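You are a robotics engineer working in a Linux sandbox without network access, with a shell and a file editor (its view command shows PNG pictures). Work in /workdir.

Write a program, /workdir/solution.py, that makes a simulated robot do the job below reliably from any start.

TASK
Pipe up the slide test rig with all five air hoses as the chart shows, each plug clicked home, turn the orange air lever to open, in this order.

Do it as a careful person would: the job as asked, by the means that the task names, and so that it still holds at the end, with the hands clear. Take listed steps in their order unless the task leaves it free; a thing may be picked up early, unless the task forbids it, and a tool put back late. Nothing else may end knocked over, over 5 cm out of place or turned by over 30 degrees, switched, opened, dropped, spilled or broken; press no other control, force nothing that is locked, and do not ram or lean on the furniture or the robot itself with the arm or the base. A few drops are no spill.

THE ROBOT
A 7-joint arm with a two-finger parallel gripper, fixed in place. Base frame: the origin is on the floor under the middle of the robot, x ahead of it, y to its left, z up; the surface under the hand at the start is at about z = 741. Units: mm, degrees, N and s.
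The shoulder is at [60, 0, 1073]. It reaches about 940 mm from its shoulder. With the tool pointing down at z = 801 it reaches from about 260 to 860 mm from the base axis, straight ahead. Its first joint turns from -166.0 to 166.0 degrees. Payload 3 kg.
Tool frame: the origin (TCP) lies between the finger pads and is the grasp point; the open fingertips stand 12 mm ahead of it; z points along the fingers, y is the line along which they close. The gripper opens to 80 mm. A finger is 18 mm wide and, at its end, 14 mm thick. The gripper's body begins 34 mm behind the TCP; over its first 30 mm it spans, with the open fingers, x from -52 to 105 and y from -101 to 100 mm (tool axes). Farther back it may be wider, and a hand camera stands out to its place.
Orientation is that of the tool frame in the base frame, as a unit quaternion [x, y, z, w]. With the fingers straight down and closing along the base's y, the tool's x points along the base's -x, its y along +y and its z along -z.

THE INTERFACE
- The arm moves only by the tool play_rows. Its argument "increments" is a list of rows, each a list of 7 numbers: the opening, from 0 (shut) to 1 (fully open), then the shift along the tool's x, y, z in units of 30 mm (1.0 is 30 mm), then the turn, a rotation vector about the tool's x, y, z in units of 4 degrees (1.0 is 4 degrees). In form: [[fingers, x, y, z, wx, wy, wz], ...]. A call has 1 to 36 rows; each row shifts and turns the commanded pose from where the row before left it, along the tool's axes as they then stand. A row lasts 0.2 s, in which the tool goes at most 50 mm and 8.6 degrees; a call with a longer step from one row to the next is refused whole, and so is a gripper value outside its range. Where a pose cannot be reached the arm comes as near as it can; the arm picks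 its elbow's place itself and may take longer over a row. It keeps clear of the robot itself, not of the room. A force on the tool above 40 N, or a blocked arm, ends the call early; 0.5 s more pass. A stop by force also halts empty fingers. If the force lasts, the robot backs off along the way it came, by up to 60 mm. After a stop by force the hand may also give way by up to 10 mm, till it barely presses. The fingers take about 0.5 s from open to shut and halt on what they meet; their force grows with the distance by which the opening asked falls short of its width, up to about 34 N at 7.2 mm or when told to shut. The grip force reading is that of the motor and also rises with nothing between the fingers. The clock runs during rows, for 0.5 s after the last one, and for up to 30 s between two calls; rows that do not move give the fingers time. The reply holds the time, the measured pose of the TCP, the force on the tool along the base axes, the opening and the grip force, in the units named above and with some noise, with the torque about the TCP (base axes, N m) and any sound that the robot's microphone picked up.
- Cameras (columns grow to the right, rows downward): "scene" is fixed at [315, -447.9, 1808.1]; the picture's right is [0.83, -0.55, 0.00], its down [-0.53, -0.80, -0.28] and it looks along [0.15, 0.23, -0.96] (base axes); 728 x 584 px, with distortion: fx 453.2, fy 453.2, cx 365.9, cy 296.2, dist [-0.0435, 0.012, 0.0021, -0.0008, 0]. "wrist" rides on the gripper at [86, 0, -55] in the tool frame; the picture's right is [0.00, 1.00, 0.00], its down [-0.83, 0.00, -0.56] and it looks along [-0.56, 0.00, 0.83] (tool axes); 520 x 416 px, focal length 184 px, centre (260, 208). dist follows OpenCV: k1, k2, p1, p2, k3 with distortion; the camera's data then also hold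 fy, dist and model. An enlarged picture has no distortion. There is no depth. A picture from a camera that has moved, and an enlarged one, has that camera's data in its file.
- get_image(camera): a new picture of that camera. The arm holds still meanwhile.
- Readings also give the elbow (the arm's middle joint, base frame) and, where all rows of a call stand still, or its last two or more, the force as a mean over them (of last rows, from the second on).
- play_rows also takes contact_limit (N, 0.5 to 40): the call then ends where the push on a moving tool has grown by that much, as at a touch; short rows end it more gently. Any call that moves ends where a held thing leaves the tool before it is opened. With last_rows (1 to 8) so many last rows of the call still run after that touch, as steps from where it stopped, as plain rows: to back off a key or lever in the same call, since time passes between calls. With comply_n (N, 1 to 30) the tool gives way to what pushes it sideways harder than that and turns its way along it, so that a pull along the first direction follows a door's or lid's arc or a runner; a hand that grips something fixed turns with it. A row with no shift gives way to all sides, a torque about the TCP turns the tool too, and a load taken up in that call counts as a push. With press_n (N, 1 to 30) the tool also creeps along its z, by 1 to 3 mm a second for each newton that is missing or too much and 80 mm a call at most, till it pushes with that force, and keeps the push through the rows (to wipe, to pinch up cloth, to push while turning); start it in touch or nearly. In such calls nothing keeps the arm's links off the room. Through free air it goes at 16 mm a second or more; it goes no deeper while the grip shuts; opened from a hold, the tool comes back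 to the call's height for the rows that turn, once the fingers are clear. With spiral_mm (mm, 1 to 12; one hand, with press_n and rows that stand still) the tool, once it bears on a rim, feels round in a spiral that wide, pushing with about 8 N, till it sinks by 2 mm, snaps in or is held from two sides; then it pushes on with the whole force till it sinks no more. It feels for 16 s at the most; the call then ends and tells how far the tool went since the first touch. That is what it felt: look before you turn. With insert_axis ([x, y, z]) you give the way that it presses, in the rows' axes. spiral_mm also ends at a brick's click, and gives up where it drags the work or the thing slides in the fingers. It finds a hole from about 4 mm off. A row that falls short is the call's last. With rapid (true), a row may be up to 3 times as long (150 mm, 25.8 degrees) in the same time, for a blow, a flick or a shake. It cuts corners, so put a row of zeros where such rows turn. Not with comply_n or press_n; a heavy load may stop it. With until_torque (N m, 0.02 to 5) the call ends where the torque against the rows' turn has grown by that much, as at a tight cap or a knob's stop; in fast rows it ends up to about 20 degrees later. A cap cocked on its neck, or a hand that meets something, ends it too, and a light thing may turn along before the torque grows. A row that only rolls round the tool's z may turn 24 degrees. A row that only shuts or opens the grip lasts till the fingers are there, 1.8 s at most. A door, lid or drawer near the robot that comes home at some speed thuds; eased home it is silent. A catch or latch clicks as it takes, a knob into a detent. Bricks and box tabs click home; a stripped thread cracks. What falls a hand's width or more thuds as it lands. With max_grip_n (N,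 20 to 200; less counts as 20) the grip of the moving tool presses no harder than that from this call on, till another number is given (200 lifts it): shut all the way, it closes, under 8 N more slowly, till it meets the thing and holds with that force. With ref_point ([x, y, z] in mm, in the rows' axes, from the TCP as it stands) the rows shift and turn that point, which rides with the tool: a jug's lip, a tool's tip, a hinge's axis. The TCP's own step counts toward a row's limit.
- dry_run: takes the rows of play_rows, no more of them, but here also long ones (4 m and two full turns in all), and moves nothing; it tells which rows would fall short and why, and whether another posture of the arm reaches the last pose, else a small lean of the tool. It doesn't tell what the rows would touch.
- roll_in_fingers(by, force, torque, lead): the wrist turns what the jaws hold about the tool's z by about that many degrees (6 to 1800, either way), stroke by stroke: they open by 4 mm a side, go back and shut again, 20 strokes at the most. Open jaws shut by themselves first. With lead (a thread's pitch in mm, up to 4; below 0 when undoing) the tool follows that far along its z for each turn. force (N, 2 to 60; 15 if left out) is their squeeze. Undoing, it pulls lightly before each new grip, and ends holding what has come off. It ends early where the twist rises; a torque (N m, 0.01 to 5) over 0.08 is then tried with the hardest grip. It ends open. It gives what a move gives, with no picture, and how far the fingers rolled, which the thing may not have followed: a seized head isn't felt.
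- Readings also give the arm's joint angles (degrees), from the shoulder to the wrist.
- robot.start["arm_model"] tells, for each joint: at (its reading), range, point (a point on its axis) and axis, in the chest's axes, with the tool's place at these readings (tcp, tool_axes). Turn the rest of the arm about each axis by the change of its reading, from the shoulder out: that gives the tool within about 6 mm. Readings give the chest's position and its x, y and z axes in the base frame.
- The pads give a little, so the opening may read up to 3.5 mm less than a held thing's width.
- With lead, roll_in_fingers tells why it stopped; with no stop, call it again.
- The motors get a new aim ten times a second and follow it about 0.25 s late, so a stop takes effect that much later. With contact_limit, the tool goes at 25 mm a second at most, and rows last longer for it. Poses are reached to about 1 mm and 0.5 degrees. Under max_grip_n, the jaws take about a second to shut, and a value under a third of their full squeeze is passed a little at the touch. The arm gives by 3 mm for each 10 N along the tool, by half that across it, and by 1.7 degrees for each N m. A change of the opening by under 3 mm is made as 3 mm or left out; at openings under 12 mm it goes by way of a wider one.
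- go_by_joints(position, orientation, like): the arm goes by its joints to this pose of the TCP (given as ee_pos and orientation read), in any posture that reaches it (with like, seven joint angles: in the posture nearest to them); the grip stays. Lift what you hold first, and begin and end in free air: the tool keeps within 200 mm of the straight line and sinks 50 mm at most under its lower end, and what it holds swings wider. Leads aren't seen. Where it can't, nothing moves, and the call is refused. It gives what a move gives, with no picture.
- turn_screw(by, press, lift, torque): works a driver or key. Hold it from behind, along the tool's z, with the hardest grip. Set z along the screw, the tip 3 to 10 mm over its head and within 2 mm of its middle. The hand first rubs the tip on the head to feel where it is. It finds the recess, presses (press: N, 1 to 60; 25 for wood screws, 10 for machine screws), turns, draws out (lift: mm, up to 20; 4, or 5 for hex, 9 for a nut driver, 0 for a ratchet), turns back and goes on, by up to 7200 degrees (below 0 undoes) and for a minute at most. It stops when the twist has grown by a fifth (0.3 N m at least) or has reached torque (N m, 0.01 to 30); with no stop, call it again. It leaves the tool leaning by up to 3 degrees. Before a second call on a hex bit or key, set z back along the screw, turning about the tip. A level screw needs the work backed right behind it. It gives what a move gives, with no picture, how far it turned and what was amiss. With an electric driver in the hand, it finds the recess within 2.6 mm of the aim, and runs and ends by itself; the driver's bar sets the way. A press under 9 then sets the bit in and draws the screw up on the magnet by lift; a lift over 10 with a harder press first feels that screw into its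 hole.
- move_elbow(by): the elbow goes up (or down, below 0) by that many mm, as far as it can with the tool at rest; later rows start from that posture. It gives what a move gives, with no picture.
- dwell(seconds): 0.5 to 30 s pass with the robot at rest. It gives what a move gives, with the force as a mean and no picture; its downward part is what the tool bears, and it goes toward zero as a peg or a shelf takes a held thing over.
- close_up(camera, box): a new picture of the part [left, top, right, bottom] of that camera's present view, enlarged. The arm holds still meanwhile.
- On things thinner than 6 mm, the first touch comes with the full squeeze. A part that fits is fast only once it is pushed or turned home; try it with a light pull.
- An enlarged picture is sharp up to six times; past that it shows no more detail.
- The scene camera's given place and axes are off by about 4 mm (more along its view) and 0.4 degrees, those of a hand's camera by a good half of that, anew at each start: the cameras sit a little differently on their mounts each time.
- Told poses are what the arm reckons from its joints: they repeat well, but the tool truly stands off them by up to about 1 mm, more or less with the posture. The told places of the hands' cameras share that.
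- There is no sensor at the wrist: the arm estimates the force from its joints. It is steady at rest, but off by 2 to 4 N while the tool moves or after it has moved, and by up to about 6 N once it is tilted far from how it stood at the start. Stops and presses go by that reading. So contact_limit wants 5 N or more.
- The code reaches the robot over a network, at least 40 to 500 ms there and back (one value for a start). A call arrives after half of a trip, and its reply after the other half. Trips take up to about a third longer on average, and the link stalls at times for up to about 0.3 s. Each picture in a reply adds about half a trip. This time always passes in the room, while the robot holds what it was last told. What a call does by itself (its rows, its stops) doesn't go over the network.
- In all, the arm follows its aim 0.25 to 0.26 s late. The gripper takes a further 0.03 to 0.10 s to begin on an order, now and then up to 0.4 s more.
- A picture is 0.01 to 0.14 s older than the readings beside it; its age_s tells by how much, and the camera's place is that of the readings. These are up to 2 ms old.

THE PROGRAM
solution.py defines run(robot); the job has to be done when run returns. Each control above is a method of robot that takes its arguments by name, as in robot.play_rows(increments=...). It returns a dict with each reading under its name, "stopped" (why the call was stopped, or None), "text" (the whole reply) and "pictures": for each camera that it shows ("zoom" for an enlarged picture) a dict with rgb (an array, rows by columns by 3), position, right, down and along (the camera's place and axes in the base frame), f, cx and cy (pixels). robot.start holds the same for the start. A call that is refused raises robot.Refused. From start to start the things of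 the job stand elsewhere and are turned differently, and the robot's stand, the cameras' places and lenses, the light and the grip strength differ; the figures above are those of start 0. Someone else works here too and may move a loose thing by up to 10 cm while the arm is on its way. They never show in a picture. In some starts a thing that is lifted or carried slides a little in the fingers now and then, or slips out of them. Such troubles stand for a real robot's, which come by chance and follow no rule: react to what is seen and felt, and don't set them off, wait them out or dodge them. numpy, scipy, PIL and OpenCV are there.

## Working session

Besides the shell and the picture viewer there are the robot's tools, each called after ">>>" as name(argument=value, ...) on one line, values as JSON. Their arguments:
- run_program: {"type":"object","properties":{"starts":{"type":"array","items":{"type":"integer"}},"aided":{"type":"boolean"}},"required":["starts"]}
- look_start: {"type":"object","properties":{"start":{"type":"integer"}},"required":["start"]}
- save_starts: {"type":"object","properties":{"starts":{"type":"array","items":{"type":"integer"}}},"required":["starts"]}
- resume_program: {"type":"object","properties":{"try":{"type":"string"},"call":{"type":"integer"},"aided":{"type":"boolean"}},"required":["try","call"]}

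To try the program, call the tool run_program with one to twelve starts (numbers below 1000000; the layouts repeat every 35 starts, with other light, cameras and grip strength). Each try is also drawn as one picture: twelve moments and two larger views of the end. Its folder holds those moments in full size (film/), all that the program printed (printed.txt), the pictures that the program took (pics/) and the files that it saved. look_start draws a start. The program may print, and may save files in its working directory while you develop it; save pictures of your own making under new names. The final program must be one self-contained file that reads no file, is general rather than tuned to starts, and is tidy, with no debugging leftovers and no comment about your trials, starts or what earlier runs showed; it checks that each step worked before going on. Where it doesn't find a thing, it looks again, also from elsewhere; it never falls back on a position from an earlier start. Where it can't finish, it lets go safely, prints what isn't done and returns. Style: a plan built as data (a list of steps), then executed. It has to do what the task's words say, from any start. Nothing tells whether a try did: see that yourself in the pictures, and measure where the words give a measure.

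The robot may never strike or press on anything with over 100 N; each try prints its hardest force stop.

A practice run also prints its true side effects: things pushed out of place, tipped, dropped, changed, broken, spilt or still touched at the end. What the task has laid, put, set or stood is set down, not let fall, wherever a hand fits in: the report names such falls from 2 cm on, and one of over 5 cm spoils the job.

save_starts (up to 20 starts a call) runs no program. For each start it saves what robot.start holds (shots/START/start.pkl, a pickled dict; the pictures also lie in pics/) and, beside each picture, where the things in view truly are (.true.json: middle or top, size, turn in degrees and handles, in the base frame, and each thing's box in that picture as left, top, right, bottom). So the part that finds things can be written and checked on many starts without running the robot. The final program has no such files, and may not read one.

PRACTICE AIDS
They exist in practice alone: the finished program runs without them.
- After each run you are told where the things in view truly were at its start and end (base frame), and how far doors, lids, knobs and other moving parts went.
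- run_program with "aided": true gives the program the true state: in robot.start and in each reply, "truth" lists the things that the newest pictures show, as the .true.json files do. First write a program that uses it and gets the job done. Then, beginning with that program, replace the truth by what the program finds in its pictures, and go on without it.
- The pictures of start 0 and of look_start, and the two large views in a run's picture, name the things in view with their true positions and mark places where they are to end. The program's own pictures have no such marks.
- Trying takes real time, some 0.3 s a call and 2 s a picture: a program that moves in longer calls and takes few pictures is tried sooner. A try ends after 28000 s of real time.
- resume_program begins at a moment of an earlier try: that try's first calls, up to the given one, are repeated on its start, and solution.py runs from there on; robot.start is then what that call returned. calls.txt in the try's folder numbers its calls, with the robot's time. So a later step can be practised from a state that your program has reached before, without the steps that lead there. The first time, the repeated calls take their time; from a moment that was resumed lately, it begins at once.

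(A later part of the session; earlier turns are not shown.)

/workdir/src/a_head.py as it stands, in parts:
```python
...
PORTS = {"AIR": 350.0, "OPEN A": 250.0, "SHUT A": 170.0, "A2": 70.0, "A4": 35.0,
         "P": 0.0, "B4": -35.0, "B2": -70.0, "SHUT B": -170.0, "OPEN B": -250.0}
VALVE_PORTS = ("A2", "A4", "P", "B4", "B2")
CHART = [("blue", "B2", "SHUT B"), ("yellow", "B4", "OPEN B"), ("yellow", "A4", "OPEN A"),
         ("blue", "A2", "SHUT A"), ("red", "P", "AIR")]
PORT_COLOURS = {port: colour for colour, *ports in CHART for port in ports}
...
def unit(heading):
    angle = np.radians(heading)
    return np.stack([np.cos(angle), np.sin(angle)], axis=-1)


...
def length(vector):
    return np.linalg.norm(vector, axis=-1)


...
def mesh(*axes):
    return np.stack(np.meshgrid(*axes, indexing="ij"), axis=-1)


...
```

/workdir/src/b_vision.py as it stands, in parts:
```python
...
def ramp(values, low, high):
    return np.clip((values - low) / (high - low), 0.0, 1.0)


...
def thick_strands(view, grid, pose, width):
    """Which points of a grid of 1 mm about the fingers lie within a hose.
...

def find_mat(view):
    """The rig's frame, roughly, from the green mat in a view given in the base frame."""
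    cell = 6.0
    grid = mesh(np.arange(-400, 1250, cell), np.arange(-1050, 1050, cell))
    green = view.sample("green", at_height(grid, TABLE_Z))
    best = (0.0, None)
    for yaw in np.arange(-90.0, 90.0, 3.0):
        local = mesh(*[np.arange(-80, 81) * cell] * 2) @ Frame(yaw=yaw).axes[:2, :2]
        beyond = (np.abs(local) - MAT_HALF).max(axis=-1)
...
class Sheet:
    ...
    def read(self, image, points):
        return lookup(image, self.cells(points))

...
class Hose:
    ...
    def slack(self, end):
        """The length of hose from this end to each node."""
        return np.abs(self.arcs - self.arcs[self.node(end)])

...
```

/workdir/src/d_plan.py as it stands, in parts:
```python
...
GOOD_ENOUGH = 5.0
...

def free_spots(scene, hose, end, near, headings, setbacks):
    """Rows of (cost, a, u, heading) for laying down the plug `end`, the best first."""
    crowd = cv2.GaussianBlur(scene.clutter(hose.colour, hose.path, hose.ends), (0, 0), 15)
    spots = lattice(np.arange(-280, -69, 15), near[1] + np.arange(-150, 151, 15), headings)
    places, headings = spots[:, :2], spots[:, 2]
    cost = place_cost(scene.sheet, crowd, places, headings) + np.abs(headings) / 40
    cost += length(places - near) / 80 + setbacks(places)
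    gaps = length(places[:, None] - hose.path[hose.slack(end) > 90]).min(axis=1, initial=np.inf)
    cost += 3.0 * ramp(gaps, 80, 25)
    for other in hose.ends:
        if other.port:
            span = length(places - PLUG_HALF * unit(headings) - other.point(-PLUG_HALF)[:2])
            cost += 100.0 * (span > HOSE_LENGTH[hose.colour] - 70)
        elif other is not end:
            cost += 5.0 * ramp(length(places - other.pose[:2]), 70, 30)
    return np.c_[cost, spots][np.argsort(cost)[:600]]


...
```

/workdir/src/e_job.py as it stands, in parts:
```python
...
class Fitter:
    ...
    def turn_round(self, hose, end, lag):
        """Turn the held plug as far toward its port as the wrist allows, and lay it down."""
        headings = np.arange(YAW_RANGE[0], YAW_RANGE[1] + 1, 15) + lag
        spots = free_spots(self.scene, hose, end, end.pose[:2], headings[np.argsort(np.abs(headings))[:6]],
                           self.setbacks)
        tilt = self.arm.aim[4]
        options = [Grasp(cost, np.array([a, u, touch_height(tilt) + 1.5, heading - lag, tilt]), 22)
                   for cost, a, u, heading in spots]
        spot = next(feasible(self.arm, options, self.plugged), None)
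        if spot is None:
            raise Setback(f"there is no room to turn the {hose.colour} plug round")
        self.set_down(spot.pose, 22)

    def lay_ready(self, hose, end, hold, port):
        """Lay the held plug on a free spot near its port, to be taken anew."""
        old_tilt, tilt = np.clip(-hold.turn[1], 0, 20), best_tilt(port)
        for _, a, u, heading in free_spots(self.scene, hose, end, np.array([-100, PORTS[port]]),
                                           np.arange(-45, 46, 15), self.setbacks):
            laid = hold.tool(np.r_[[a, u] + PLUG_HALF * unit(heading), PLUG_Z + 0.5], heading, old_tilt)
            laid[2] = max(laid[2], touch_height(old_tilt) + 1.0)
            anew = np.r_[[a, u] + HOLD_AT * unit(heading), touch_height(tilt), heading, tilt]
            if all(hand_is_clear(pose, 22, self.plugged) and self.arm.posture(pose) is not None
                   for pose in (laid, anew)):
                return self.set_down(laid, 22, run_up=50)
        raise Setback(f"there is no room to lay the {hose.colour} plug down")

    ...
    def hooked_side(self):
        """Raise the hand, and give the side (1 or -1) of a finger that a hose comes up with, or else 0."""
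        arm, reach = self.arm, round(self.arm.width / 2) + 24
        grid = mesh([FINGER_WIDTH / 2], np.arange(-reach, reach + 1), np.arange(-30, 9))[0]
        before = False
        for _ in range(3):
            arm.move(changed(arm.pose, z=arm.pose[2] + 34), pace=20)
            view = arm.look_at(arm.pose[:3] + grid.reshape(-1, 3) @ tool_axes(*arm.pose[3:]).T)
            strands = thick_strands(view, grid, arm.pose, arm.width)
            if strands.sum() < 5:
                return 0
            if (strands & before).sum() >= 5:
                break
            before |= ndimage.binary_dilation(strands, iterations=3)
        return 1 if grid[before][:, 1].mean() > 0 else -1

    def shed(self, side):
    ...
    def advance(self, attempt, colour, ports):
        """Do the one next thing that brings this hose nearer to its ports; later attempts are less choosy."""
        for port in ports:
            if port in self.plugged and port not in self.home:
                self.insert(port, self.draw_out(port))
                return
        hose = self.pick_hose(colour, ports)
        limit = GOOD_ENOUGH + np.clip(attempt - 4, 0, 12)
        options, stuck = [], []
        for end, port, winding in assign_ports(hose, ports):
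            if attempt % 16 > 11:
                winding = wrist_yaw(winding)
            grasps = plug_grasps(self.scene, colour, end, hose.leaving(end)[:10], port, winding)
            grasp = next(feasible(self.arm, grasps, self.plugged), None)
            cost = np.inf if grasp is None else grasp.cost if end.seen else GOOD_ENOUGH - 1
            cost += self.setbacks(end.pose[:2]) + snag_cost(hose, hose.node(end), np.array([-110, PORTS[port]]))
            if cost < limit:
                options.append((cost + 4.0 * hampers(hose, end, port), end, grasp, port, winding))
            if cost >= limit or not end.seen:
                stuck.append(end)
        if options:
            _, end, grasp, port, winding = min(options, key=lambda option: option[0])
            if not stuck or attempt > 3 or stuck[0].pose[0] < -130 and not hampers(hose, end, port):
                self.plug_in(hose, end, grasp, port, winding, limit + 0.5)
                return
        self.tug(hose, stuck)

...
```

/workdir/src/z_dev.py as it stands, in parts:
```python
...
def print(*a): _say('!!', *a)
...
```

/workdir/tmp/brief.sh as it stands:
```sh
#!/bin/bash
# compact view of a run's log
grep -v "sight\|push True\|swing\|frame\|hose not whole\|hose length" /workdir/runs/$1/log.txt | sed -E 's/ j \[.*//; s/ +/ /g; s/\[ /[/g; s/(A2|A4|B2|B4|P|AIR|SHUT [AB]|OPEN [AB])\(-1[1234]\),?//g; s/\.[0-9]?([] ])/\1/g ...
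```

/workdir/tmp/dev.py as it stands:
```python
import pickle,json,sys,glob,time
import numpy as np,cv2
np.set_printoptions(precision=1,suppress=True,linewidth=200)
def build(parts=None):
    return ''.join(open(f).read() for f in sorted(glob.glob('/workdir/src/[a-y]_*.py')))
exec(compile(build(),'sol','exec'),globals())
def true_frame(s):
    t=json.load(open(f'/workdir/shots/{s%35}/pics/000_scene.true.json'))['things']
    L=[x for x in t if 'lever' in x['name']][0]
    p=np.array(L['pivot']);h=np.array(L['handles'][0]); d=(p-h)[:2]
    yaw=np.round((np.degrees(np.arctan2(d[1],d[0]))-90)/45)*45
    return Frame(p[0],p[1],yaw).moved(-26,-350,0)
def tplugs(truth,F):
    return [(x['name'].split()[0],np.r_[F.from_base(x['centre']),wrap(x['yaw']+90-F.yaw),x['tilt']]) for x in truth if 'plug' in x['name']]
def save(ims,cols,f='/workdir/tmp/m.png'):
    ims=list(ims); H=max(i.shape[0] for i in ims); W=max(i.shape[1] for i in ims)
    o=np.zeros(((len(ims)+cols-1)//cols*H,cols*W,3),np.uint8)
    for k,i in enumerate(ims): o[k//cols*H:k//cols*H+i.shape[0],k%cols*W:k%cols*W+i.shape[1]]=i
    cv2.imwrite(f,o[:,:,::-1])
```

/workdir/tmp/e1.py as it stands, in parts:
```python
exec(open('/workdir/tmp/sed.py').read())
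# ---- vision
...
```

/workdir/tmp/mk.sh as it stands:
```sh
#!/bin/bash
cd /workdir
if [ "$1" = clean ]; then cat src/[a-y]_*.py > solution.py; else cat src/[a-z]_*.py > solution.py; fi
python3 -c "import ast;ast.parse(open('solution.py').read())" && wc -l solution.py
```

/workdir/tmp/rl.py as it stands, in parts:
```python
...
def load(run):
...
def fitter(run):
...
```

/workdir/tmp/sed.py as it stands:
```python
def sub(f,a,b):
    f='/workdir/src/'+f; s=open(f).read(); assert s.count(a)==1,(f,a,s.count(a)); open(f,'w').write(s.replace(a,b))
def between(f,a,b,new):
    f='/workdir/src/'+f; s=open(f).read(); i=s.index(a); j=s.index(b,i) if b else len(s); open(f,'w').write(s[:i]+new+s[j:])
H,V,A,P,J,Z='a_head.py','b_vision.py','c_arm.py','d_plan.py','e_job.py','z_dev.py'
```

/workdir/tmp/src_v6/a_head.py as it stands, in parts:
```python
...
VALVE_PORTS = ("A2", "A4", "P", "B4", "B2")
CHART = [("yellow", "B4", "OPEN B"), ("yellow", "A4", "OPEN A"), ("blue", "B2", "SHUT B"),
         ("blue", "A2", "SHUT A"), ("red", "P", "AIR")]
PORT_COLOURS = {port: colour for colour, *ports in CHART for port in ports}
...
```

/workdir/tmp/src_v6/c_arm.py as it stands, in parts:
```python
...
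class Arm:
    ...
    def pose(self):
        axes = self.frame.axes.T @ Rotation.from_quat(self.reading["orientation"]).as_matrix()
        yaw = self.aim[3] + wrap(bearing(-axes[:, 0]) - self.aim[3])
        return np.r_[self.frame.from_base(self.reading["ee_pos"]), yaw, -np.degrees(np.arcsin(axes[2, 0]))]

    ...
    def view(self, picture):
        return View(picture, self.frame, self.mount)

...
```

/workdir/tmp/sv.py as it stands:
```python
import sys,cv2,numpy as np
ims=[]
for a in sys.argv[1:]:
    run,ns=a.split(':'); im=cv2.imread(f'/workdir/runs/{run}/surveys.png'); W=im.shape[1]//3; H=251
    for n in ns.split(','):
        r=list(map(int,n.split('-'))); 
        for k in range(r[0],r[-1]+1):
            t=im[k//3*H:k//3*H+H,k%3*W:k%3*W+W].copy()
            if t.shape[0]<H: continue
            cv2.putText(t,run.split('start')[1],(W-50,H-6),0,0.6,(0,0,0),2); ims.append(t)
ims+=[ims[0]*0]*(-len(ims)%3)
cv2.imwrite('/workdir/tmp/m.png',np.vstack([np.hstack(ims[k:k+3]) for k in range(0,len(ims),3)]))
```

View /workdir/tmp/m.png

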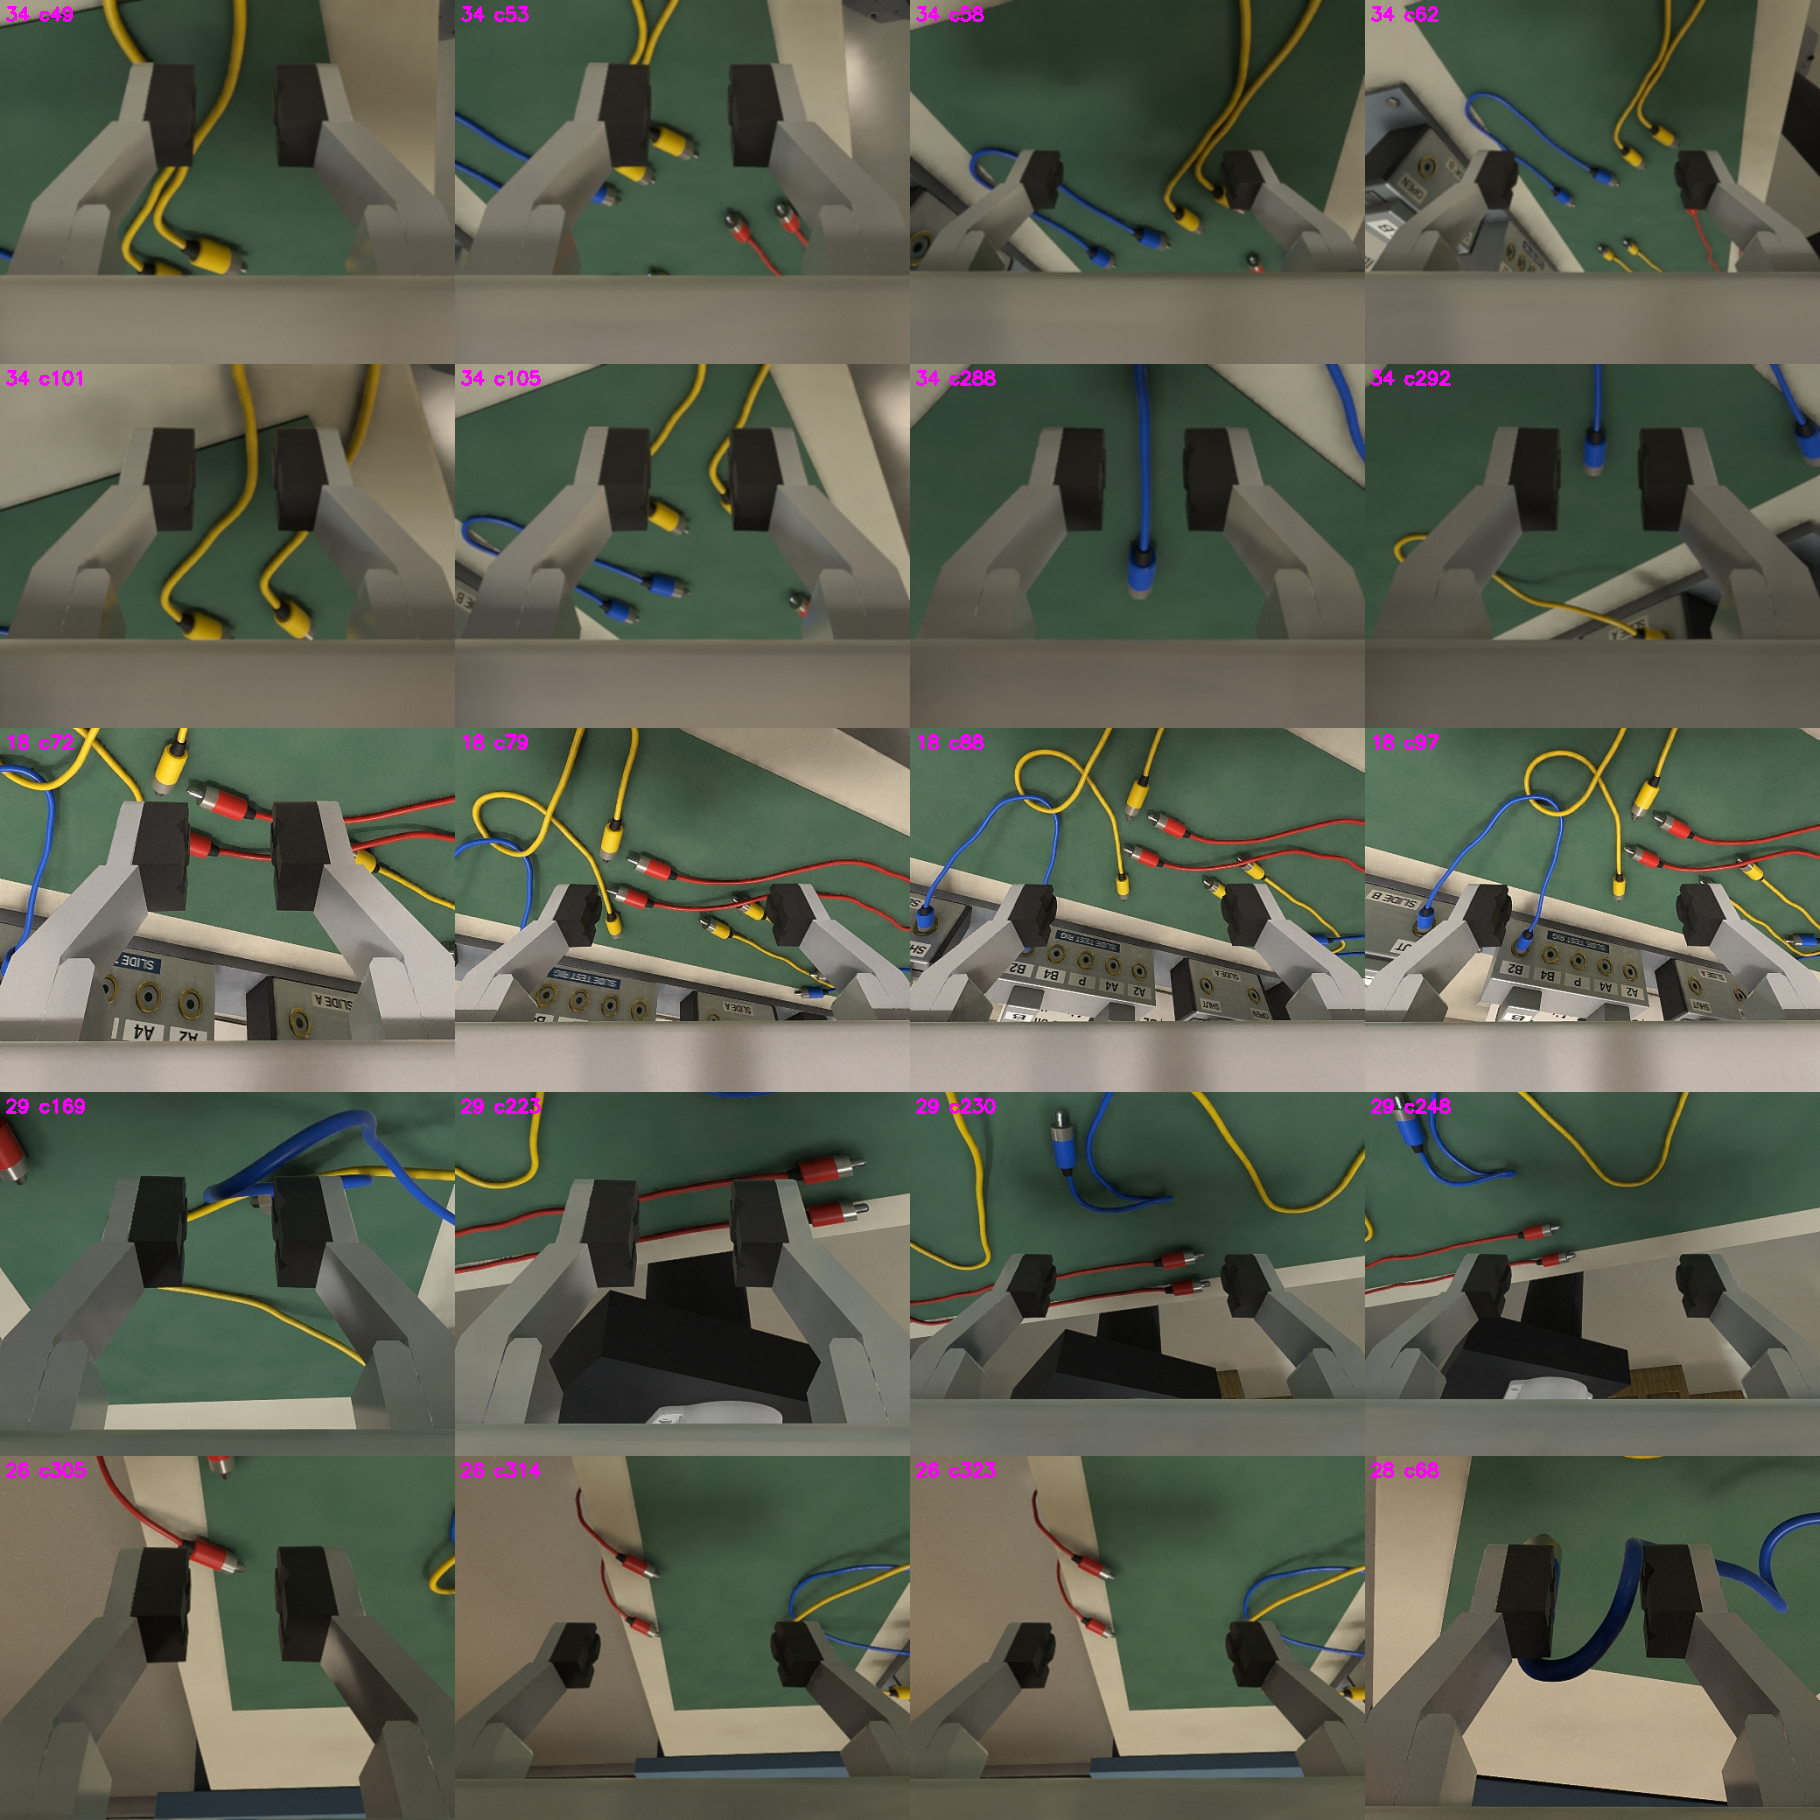

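```bash
cd /workdir; cat > tmp/hk4.py <<'E'
exec(open('/workdir/tmp/rl.py').read())
data=[]
for run in sys.argv[1:]:
    run,_,base=run.partition('=')
    start,log=pickle.load(open(f'/workdir/runs/{run}/log.pkl','rb'))
    f,_,_=fitter(base or run); arm=f.arm
    files=[x for x in sorted(glob.glob(f'/workdir/runs/{run}/pics/*.png'),key=lambda f:int(os.path.basename(f).split('_')[0])) if not os.path.basename(x).startswith('000')]
    reps=[i for i,(n,k,r) in enumerate(log) if r['pictures']]
    seqs=[]; last=-9
    for i,fn in zip(reps,files):
        n,kw,r=log[i-1]
        if n!='play_rows' or len(kw['increments'])!=2 or abs(np.linalg.norm(np.sum(kw['increments'],0)[1:4])*30-34)>0.5: continue
        if i!=last+2: seqs.append([])
        seqs[-1].append((i,fn,r)); last=i
    for seq in seqs:
        if len(seq)<2: continue
        S=[]
        for i,fn,r in seq:
            arm.reading=r
            v=arm.view({**log[i][2]['pictures']['zoom'],'rgb':cv2.imread(fn)[:,:,::-1].copy()})
            if not S: reach=round(arm.width/2)+24
            grid=mesh([9.],np.arange(-reach,reach+1),np.arange(-30,9))[0]
            S.append((thick_strands(v,grid,arm.pose,arm.width),fn,i+1))
        data.append((run,S))
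pickle.dump(data,open('/workdir/tmp/hk.pkl','wb'))
E
python3 tmp/hk4.py 030_start17=024_start17 025_start15=024_start15 026_start19=024_start19 027_start31=024_start31 $(cd runs; ls -d 03[123]_*)
cat > tmp/hk5.py <<'E'
import pickle,numpy as np
from scipy import ndimage
def ext(s):
    lab,n=ndimage.label(ndimage.binary_dilation(s,iterations=1),np.ones((3,3)))
    return max([0]+[round(np.hypot(*np.ptp(np.argwhere((lab==k)&s),axis=0))) for k in range(1,n+1)])
for run,S in pickle.load(open('/workdir/tmp/hk.pkl','rb')):
    if S[1][0].sum()<5: continue
    print(run[1:3]+'_'+run[9:],S[-1][2],' '.join(f'{s.sum()}/{ext(s)}' for s,_,_ in S),'ov',*[int((b[0]&ndimage.binary_dilation(a[0],iterations=3)).sum()) for a,b in zip(S,S[1:])],end=' | ')
E
python3 tmp/hk5.py
```

```text
30_17 6 34/7 62/21 49/21 ov 0 6 | 25_15 4 36/21 26/19 ov 19 | 25_15 11 41/21 31/17 ov 19 | 26_19 4 162/66 25/12 ov 24 | 26_19 11 97/48 78/38 ov 69 | 27_31 4 26/28 8/11 ov 7 | 31_23 79 69/9 11/6 ov 9 | 31_23 86 83/10 19/6 ov 19 | 32_12 216 13/4 13/4 0/0 ov 0 0 | 32_18 264 49/10 18/9 ov 15 | 32_18 273 123/33 11/7 0/0 ov 0 0 | 32_18 292 28/19 21/6 ov 12 | 32_18 379 30/6 17/8 8/3 ov 0 0 | 32_18 388 45/12 56/18 3/1 ov 0 0 | 32_19 33 11/4 13/4 ov 13 | 32_19 42 23/4 13/3 0/0 ov 3 0 | 32_19 135 27/4 20/8 0/0 ov 0 0 | 32_19 394 10/3 7/3 4/2 ov 0 0 | 32_29 169 21/5 22/9 ov 15 | 32_29 176 42/12 16/5 ov 13 | 32_29 185 40/9 9/5 0/0 ov 4 0 | 32_29 223 7/3 22/6 12/4 ov 3 12 | 32_29 230 33/6 38/7 ov 11 | 32_29 239 32/6 30/6 11/4 ov 1 6 | 32_29 248 26/6 31/6 8/4 ov 0 0 | 32_29 384 20/9 18/7 ov 10 | 32_29 391 40/7 52/10 ov 4 | 32_29 400 41/8 44/12 0/0 ov 2 0 | 32_29 548 28/8 31/7 0/0 ov 0 0 | 32_33 35 26/8 27/9 6/3 ov 0 0 | 32_33 44 32/9 24/5 2/1 ov 0 0 | 32_34 53 8/2 11/3 6/3 ov 1 0 | 32_34 62 43/14 36/6 20/4 ov 0 0 | 32_34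 71 72/11 44/6 16/6 ov 3 0 | 32_34 80 67/9 37/8 7/3 ov 0 0 | 32_34 105 7/4 6/2 5/1 ov 0 1 | 32_34 114 75/12 11/4 13/4 ov 0 0 | 32_34 123 44/10 17/4 18/5 ov 0 0 | 32_34 132 23/4 18/5 17/6 ov 0 0 | 32_34 292 10/5 6/3 12/4 ov 0 0 | 32_7 106 14/4 5/3 ov 0 | 33_13 73 8/4 9/3 0/0 ov 0 0 | 33_18 72 19/4 18/5 15/4 ov 0 0 | 33_18 79 76/9 41/6 ov 12 | 33_18 88 65/9 22/5 11/3 ov 0 0 | 33_18 97 44/11 21/5 6/3 ov 0 0 | 33_19 94 6/1 16/6 6/2 ov 2 6 | 33_19 121 50/8 11/4 0/0 ov 0 0 | 33_19 337 28/6 10/4 0/0 ov 0 0 | 33_26 305 45/9 10/4 11/4 ov 0 0 | 33_26 314 49/10 8/4 7/4 ov 0 0 | 33_26 323 50/11 9/4 9/4 ov 0 0 | 33_28 68 29/16 30/18 ov 21 | 33_7 200 6/2 12/4 0/0 ov 0 0 | 33_8 53 10/6 28/7 4/1 ov 0 0 | 33_8 277 21/7 14/5 0/0 ov 0 0 | 
```

```bash
cd /workdir; python3 - <<'E'
exec(open('tmp/sed.py').read())
sub(V,"def find_mat(",'''def longest_span(mask):
    """The length of the longest patch in a mask, across small gaps."""
    labels = ndimage.label(ndimage.binary_dilation(mask), np.ones((3, 3)))[0] * mask
    return max(length(np.ptp(np.argwhere(labels == label), axis=0)) for label in np.unique(labels[mask]))


def find_mat(''')
sub(J,"""        before = False
        for _ in range(3):""","""        span = 0.0
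        for _ in range(2):""")
sub(J,"""            if (strands & before).sum() >= 5:
                break
            before |= ndimage.binary_dilation(strands, iterations=3)
        return 1 if grid[before][:, 1].mean() > 0 else -1
""","""            span = max(span, longest_span(strands))
        return 0 if span < 15.5 else 1 if grid[strands][:, 1].mean() > 0 else -1
""")
sub(H,'''CHART = [("blue", "B2", "SHUT B"), ("yellow", "B4", "OPEN B"), ("yellow", "A4", "OPEN A"),
         ("blue", "A2", "SHUT A"), ("red", "P", "AIR")]''','''CHART = [("yellow", "B4", "OPEN B"), ("yellow", "A4", "OPEN A"), ("blue", "B2", "SHUT B"),
         ("blue", "A2", "SHUT A"), ("red", "P", "AIR")]''')
sub(P,"""    gaps = length(places[:, None] - hose.path[hose.slack(end) > 90]).min(axis=1, initial=np.inf)
    cost += 3.0 * ramp(gaps, 80, 25)
""","""    cost += np.maximum(((start - places) * unit(headings)).sum(axis=1) - 30, 0) / 20
""")
sub(P,'''def free_spots(scene, hose, end, near, headings, setbacks):
    """Rows of (cost, a, u, heading) for laying down the plug `end`, the best first."""''','''def free_spots(scene, hose, end, start, near, headings, setbacks):
    """Rows of (cost, a, u, heading) for laying down the plug `end`, now held at `start`, the best first.

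    A plug that is carried far backward would come to lie on its own hose.
    """''')
sub(P,"np.arange(-280, -69, 15), near[1]","np.arange(-280, -54, 15), near[1]")
sub(J,"""        spots = free_spots(self.scene, hose, end, end.pose[:2], headings[np.argsort(np.abs(headings))[:6]],
                           self.setbacks)""","""        headings = headings[np.argsort(np.abs(headings))[:6]]
        spots = free_spots(self.scene, hose, end, end.pose[:2], end.pose[:2], headings, self.setbacks)""")
sub(J,"""        for _, a, u, heading in free_spots(self.scene, hose, end, np.array([-100, PORTS[port]]),
                                           np.arange(-45, 46, 15), self.setbacks):""","""        start, near = self.arm.pose[:2], np.array([-90, PORTS[port]])
        for _, a, u, heading in free_spots(self.scene, hose, end, start, near, np.arange(-45, 46, 15), self.setbacks):""")
sub(J,"limit = GOOD_ENOUGH + np.clip(attempt - 4, 0, 12)","limit = GOOD_ENOUGH + 2.5 * np.clip(attempt - 1, 0, 5)")
E
tmp/mk.sh; python3 tmp/sv.py 033_start7:2-19;  tmp/brief.sh 033_start7 150 | grep -v "took\|strand\|changed by\|survey" | sed -n '3,42p'
```

```text
1658 solution.py
[49s c35] PLUG blue SHUT B [-64 -69 37] cost 0 [-69 -72 757 22 12 ] lag 0 wind 38
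[74s c53] PLUG blue B2 [-291 -90 73] cost 0 [-293 -97 757 73 12 ] lag 0 wind 74
[104s c72] TUG yellow [array([-134.8, -19.7, 90 ])]
[119s c81] set down [-275 -107 760 -95 0 ]
[132s c90] PLUG yellow B4 [-180 -21 91 ] cost 0 [-180 -28 757 91 12 ] lag 0 wind 91
[159s c108] TUG yellow [array([-264.5, -71.3, 84])]
[174s c117] set down [-273 -154 760 -89 0 ]
[186s c127] PLUG yellow OPEN B [-276 -115 87] cost 0 [-276 -122 757 87 12 ] lag 0 wind 87
[218s c146] PLUG yellow OPEN A [-170 157 -99 ] cost 0 [-169 164 756 -99 9 ] lag 0 wind -99
[248s c164] PLUG yellow A4 [-212 165 -100] cost 0 [-211 170 756 -85 9 ] lag 0 wind -101
[276s c182] TUG blue [array([-67.7, 277.9, -73])]
[291s c191] set down [-163 474 760 -57 0 ]
[305s c204] PLUG blue SHUT A [-102 384 -57] cost 0 [-105 390 757 -57 12 ] lag 0 wind -57
[332s c222] TUG blue [array([-96.9, 260.6, -38])]
[346s c231] set down [-153 328 760 -35 0 ]
[358s c242] PLUG blue A2 [-118 304 -33] cost 3 [-123 308 755 -33 0 ] lag -360 wind -393
[368s c248] set down [-130 349 755 90 0 ]
[382s c257] PLUG blue A2 [-131 356 82] cost 2 [-132 350 755 -82 0 ] lag -180 wind -277
[393s c263] set down [-130 341 755 165 0 ]
[414s c274] TUG blue [array([-125.9, 340.4, -18])]
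[430s c283] set down [-188 181 760 39 0 ]
[442s c292] PLUG blue A2 [-149 256 154] cost 2 [-147 255 755 -40 0 ] lag -180 wind -206
[451s c298] set down [-160 271 755 165 0 ]
[472s c309] PLUG blue A2 [-162 273 -26] cost 6 [-161 273 757 -78 12 ] lag 0 wind -27
[493s c319] play_rows  6:  passed its limit at 43 N (the [] F [-4.3, -7.9, 2]
[493s c319] push False -5:[-7 -1 -11 3] 8:[-7 -1 -8 2]
[497s c322] push False -5:[-8 -1 -6 0]
[499s c323] LAY READY
[499s c323] set down [-136 40 755 0 3]
[510s c332] PLUG blue A2 [-131 40 -3] cost 0 [-138 41 757 -3 12 ] lag 0 wind -3
[522s c340] LAY READY
[522s c340] set down [-107 10 757 0 11]
[533s c349] PLUG blue A2 [-100 9 -0] cost 0 [-107 9 757 -0 12 ] lag 0 wind -1
[545s c357] LAY READY
[545s c357] set down [-107 25 757 0 12]
[556s c366] PLUG blue A2 [-100 24 -0] cost 0 [-107 24 757 -0 12 ] lag 0 wind -1
[568s c374] LAY READY
[568s c374] set down [-107 -20 757 0 12 ]
[579s c383] PLUG blue A2 [-99 -17 -9 ] cost 0 [-106 -16 757 -9 12 ] lag 0 wind -9
[592s c391] LAY READY
```

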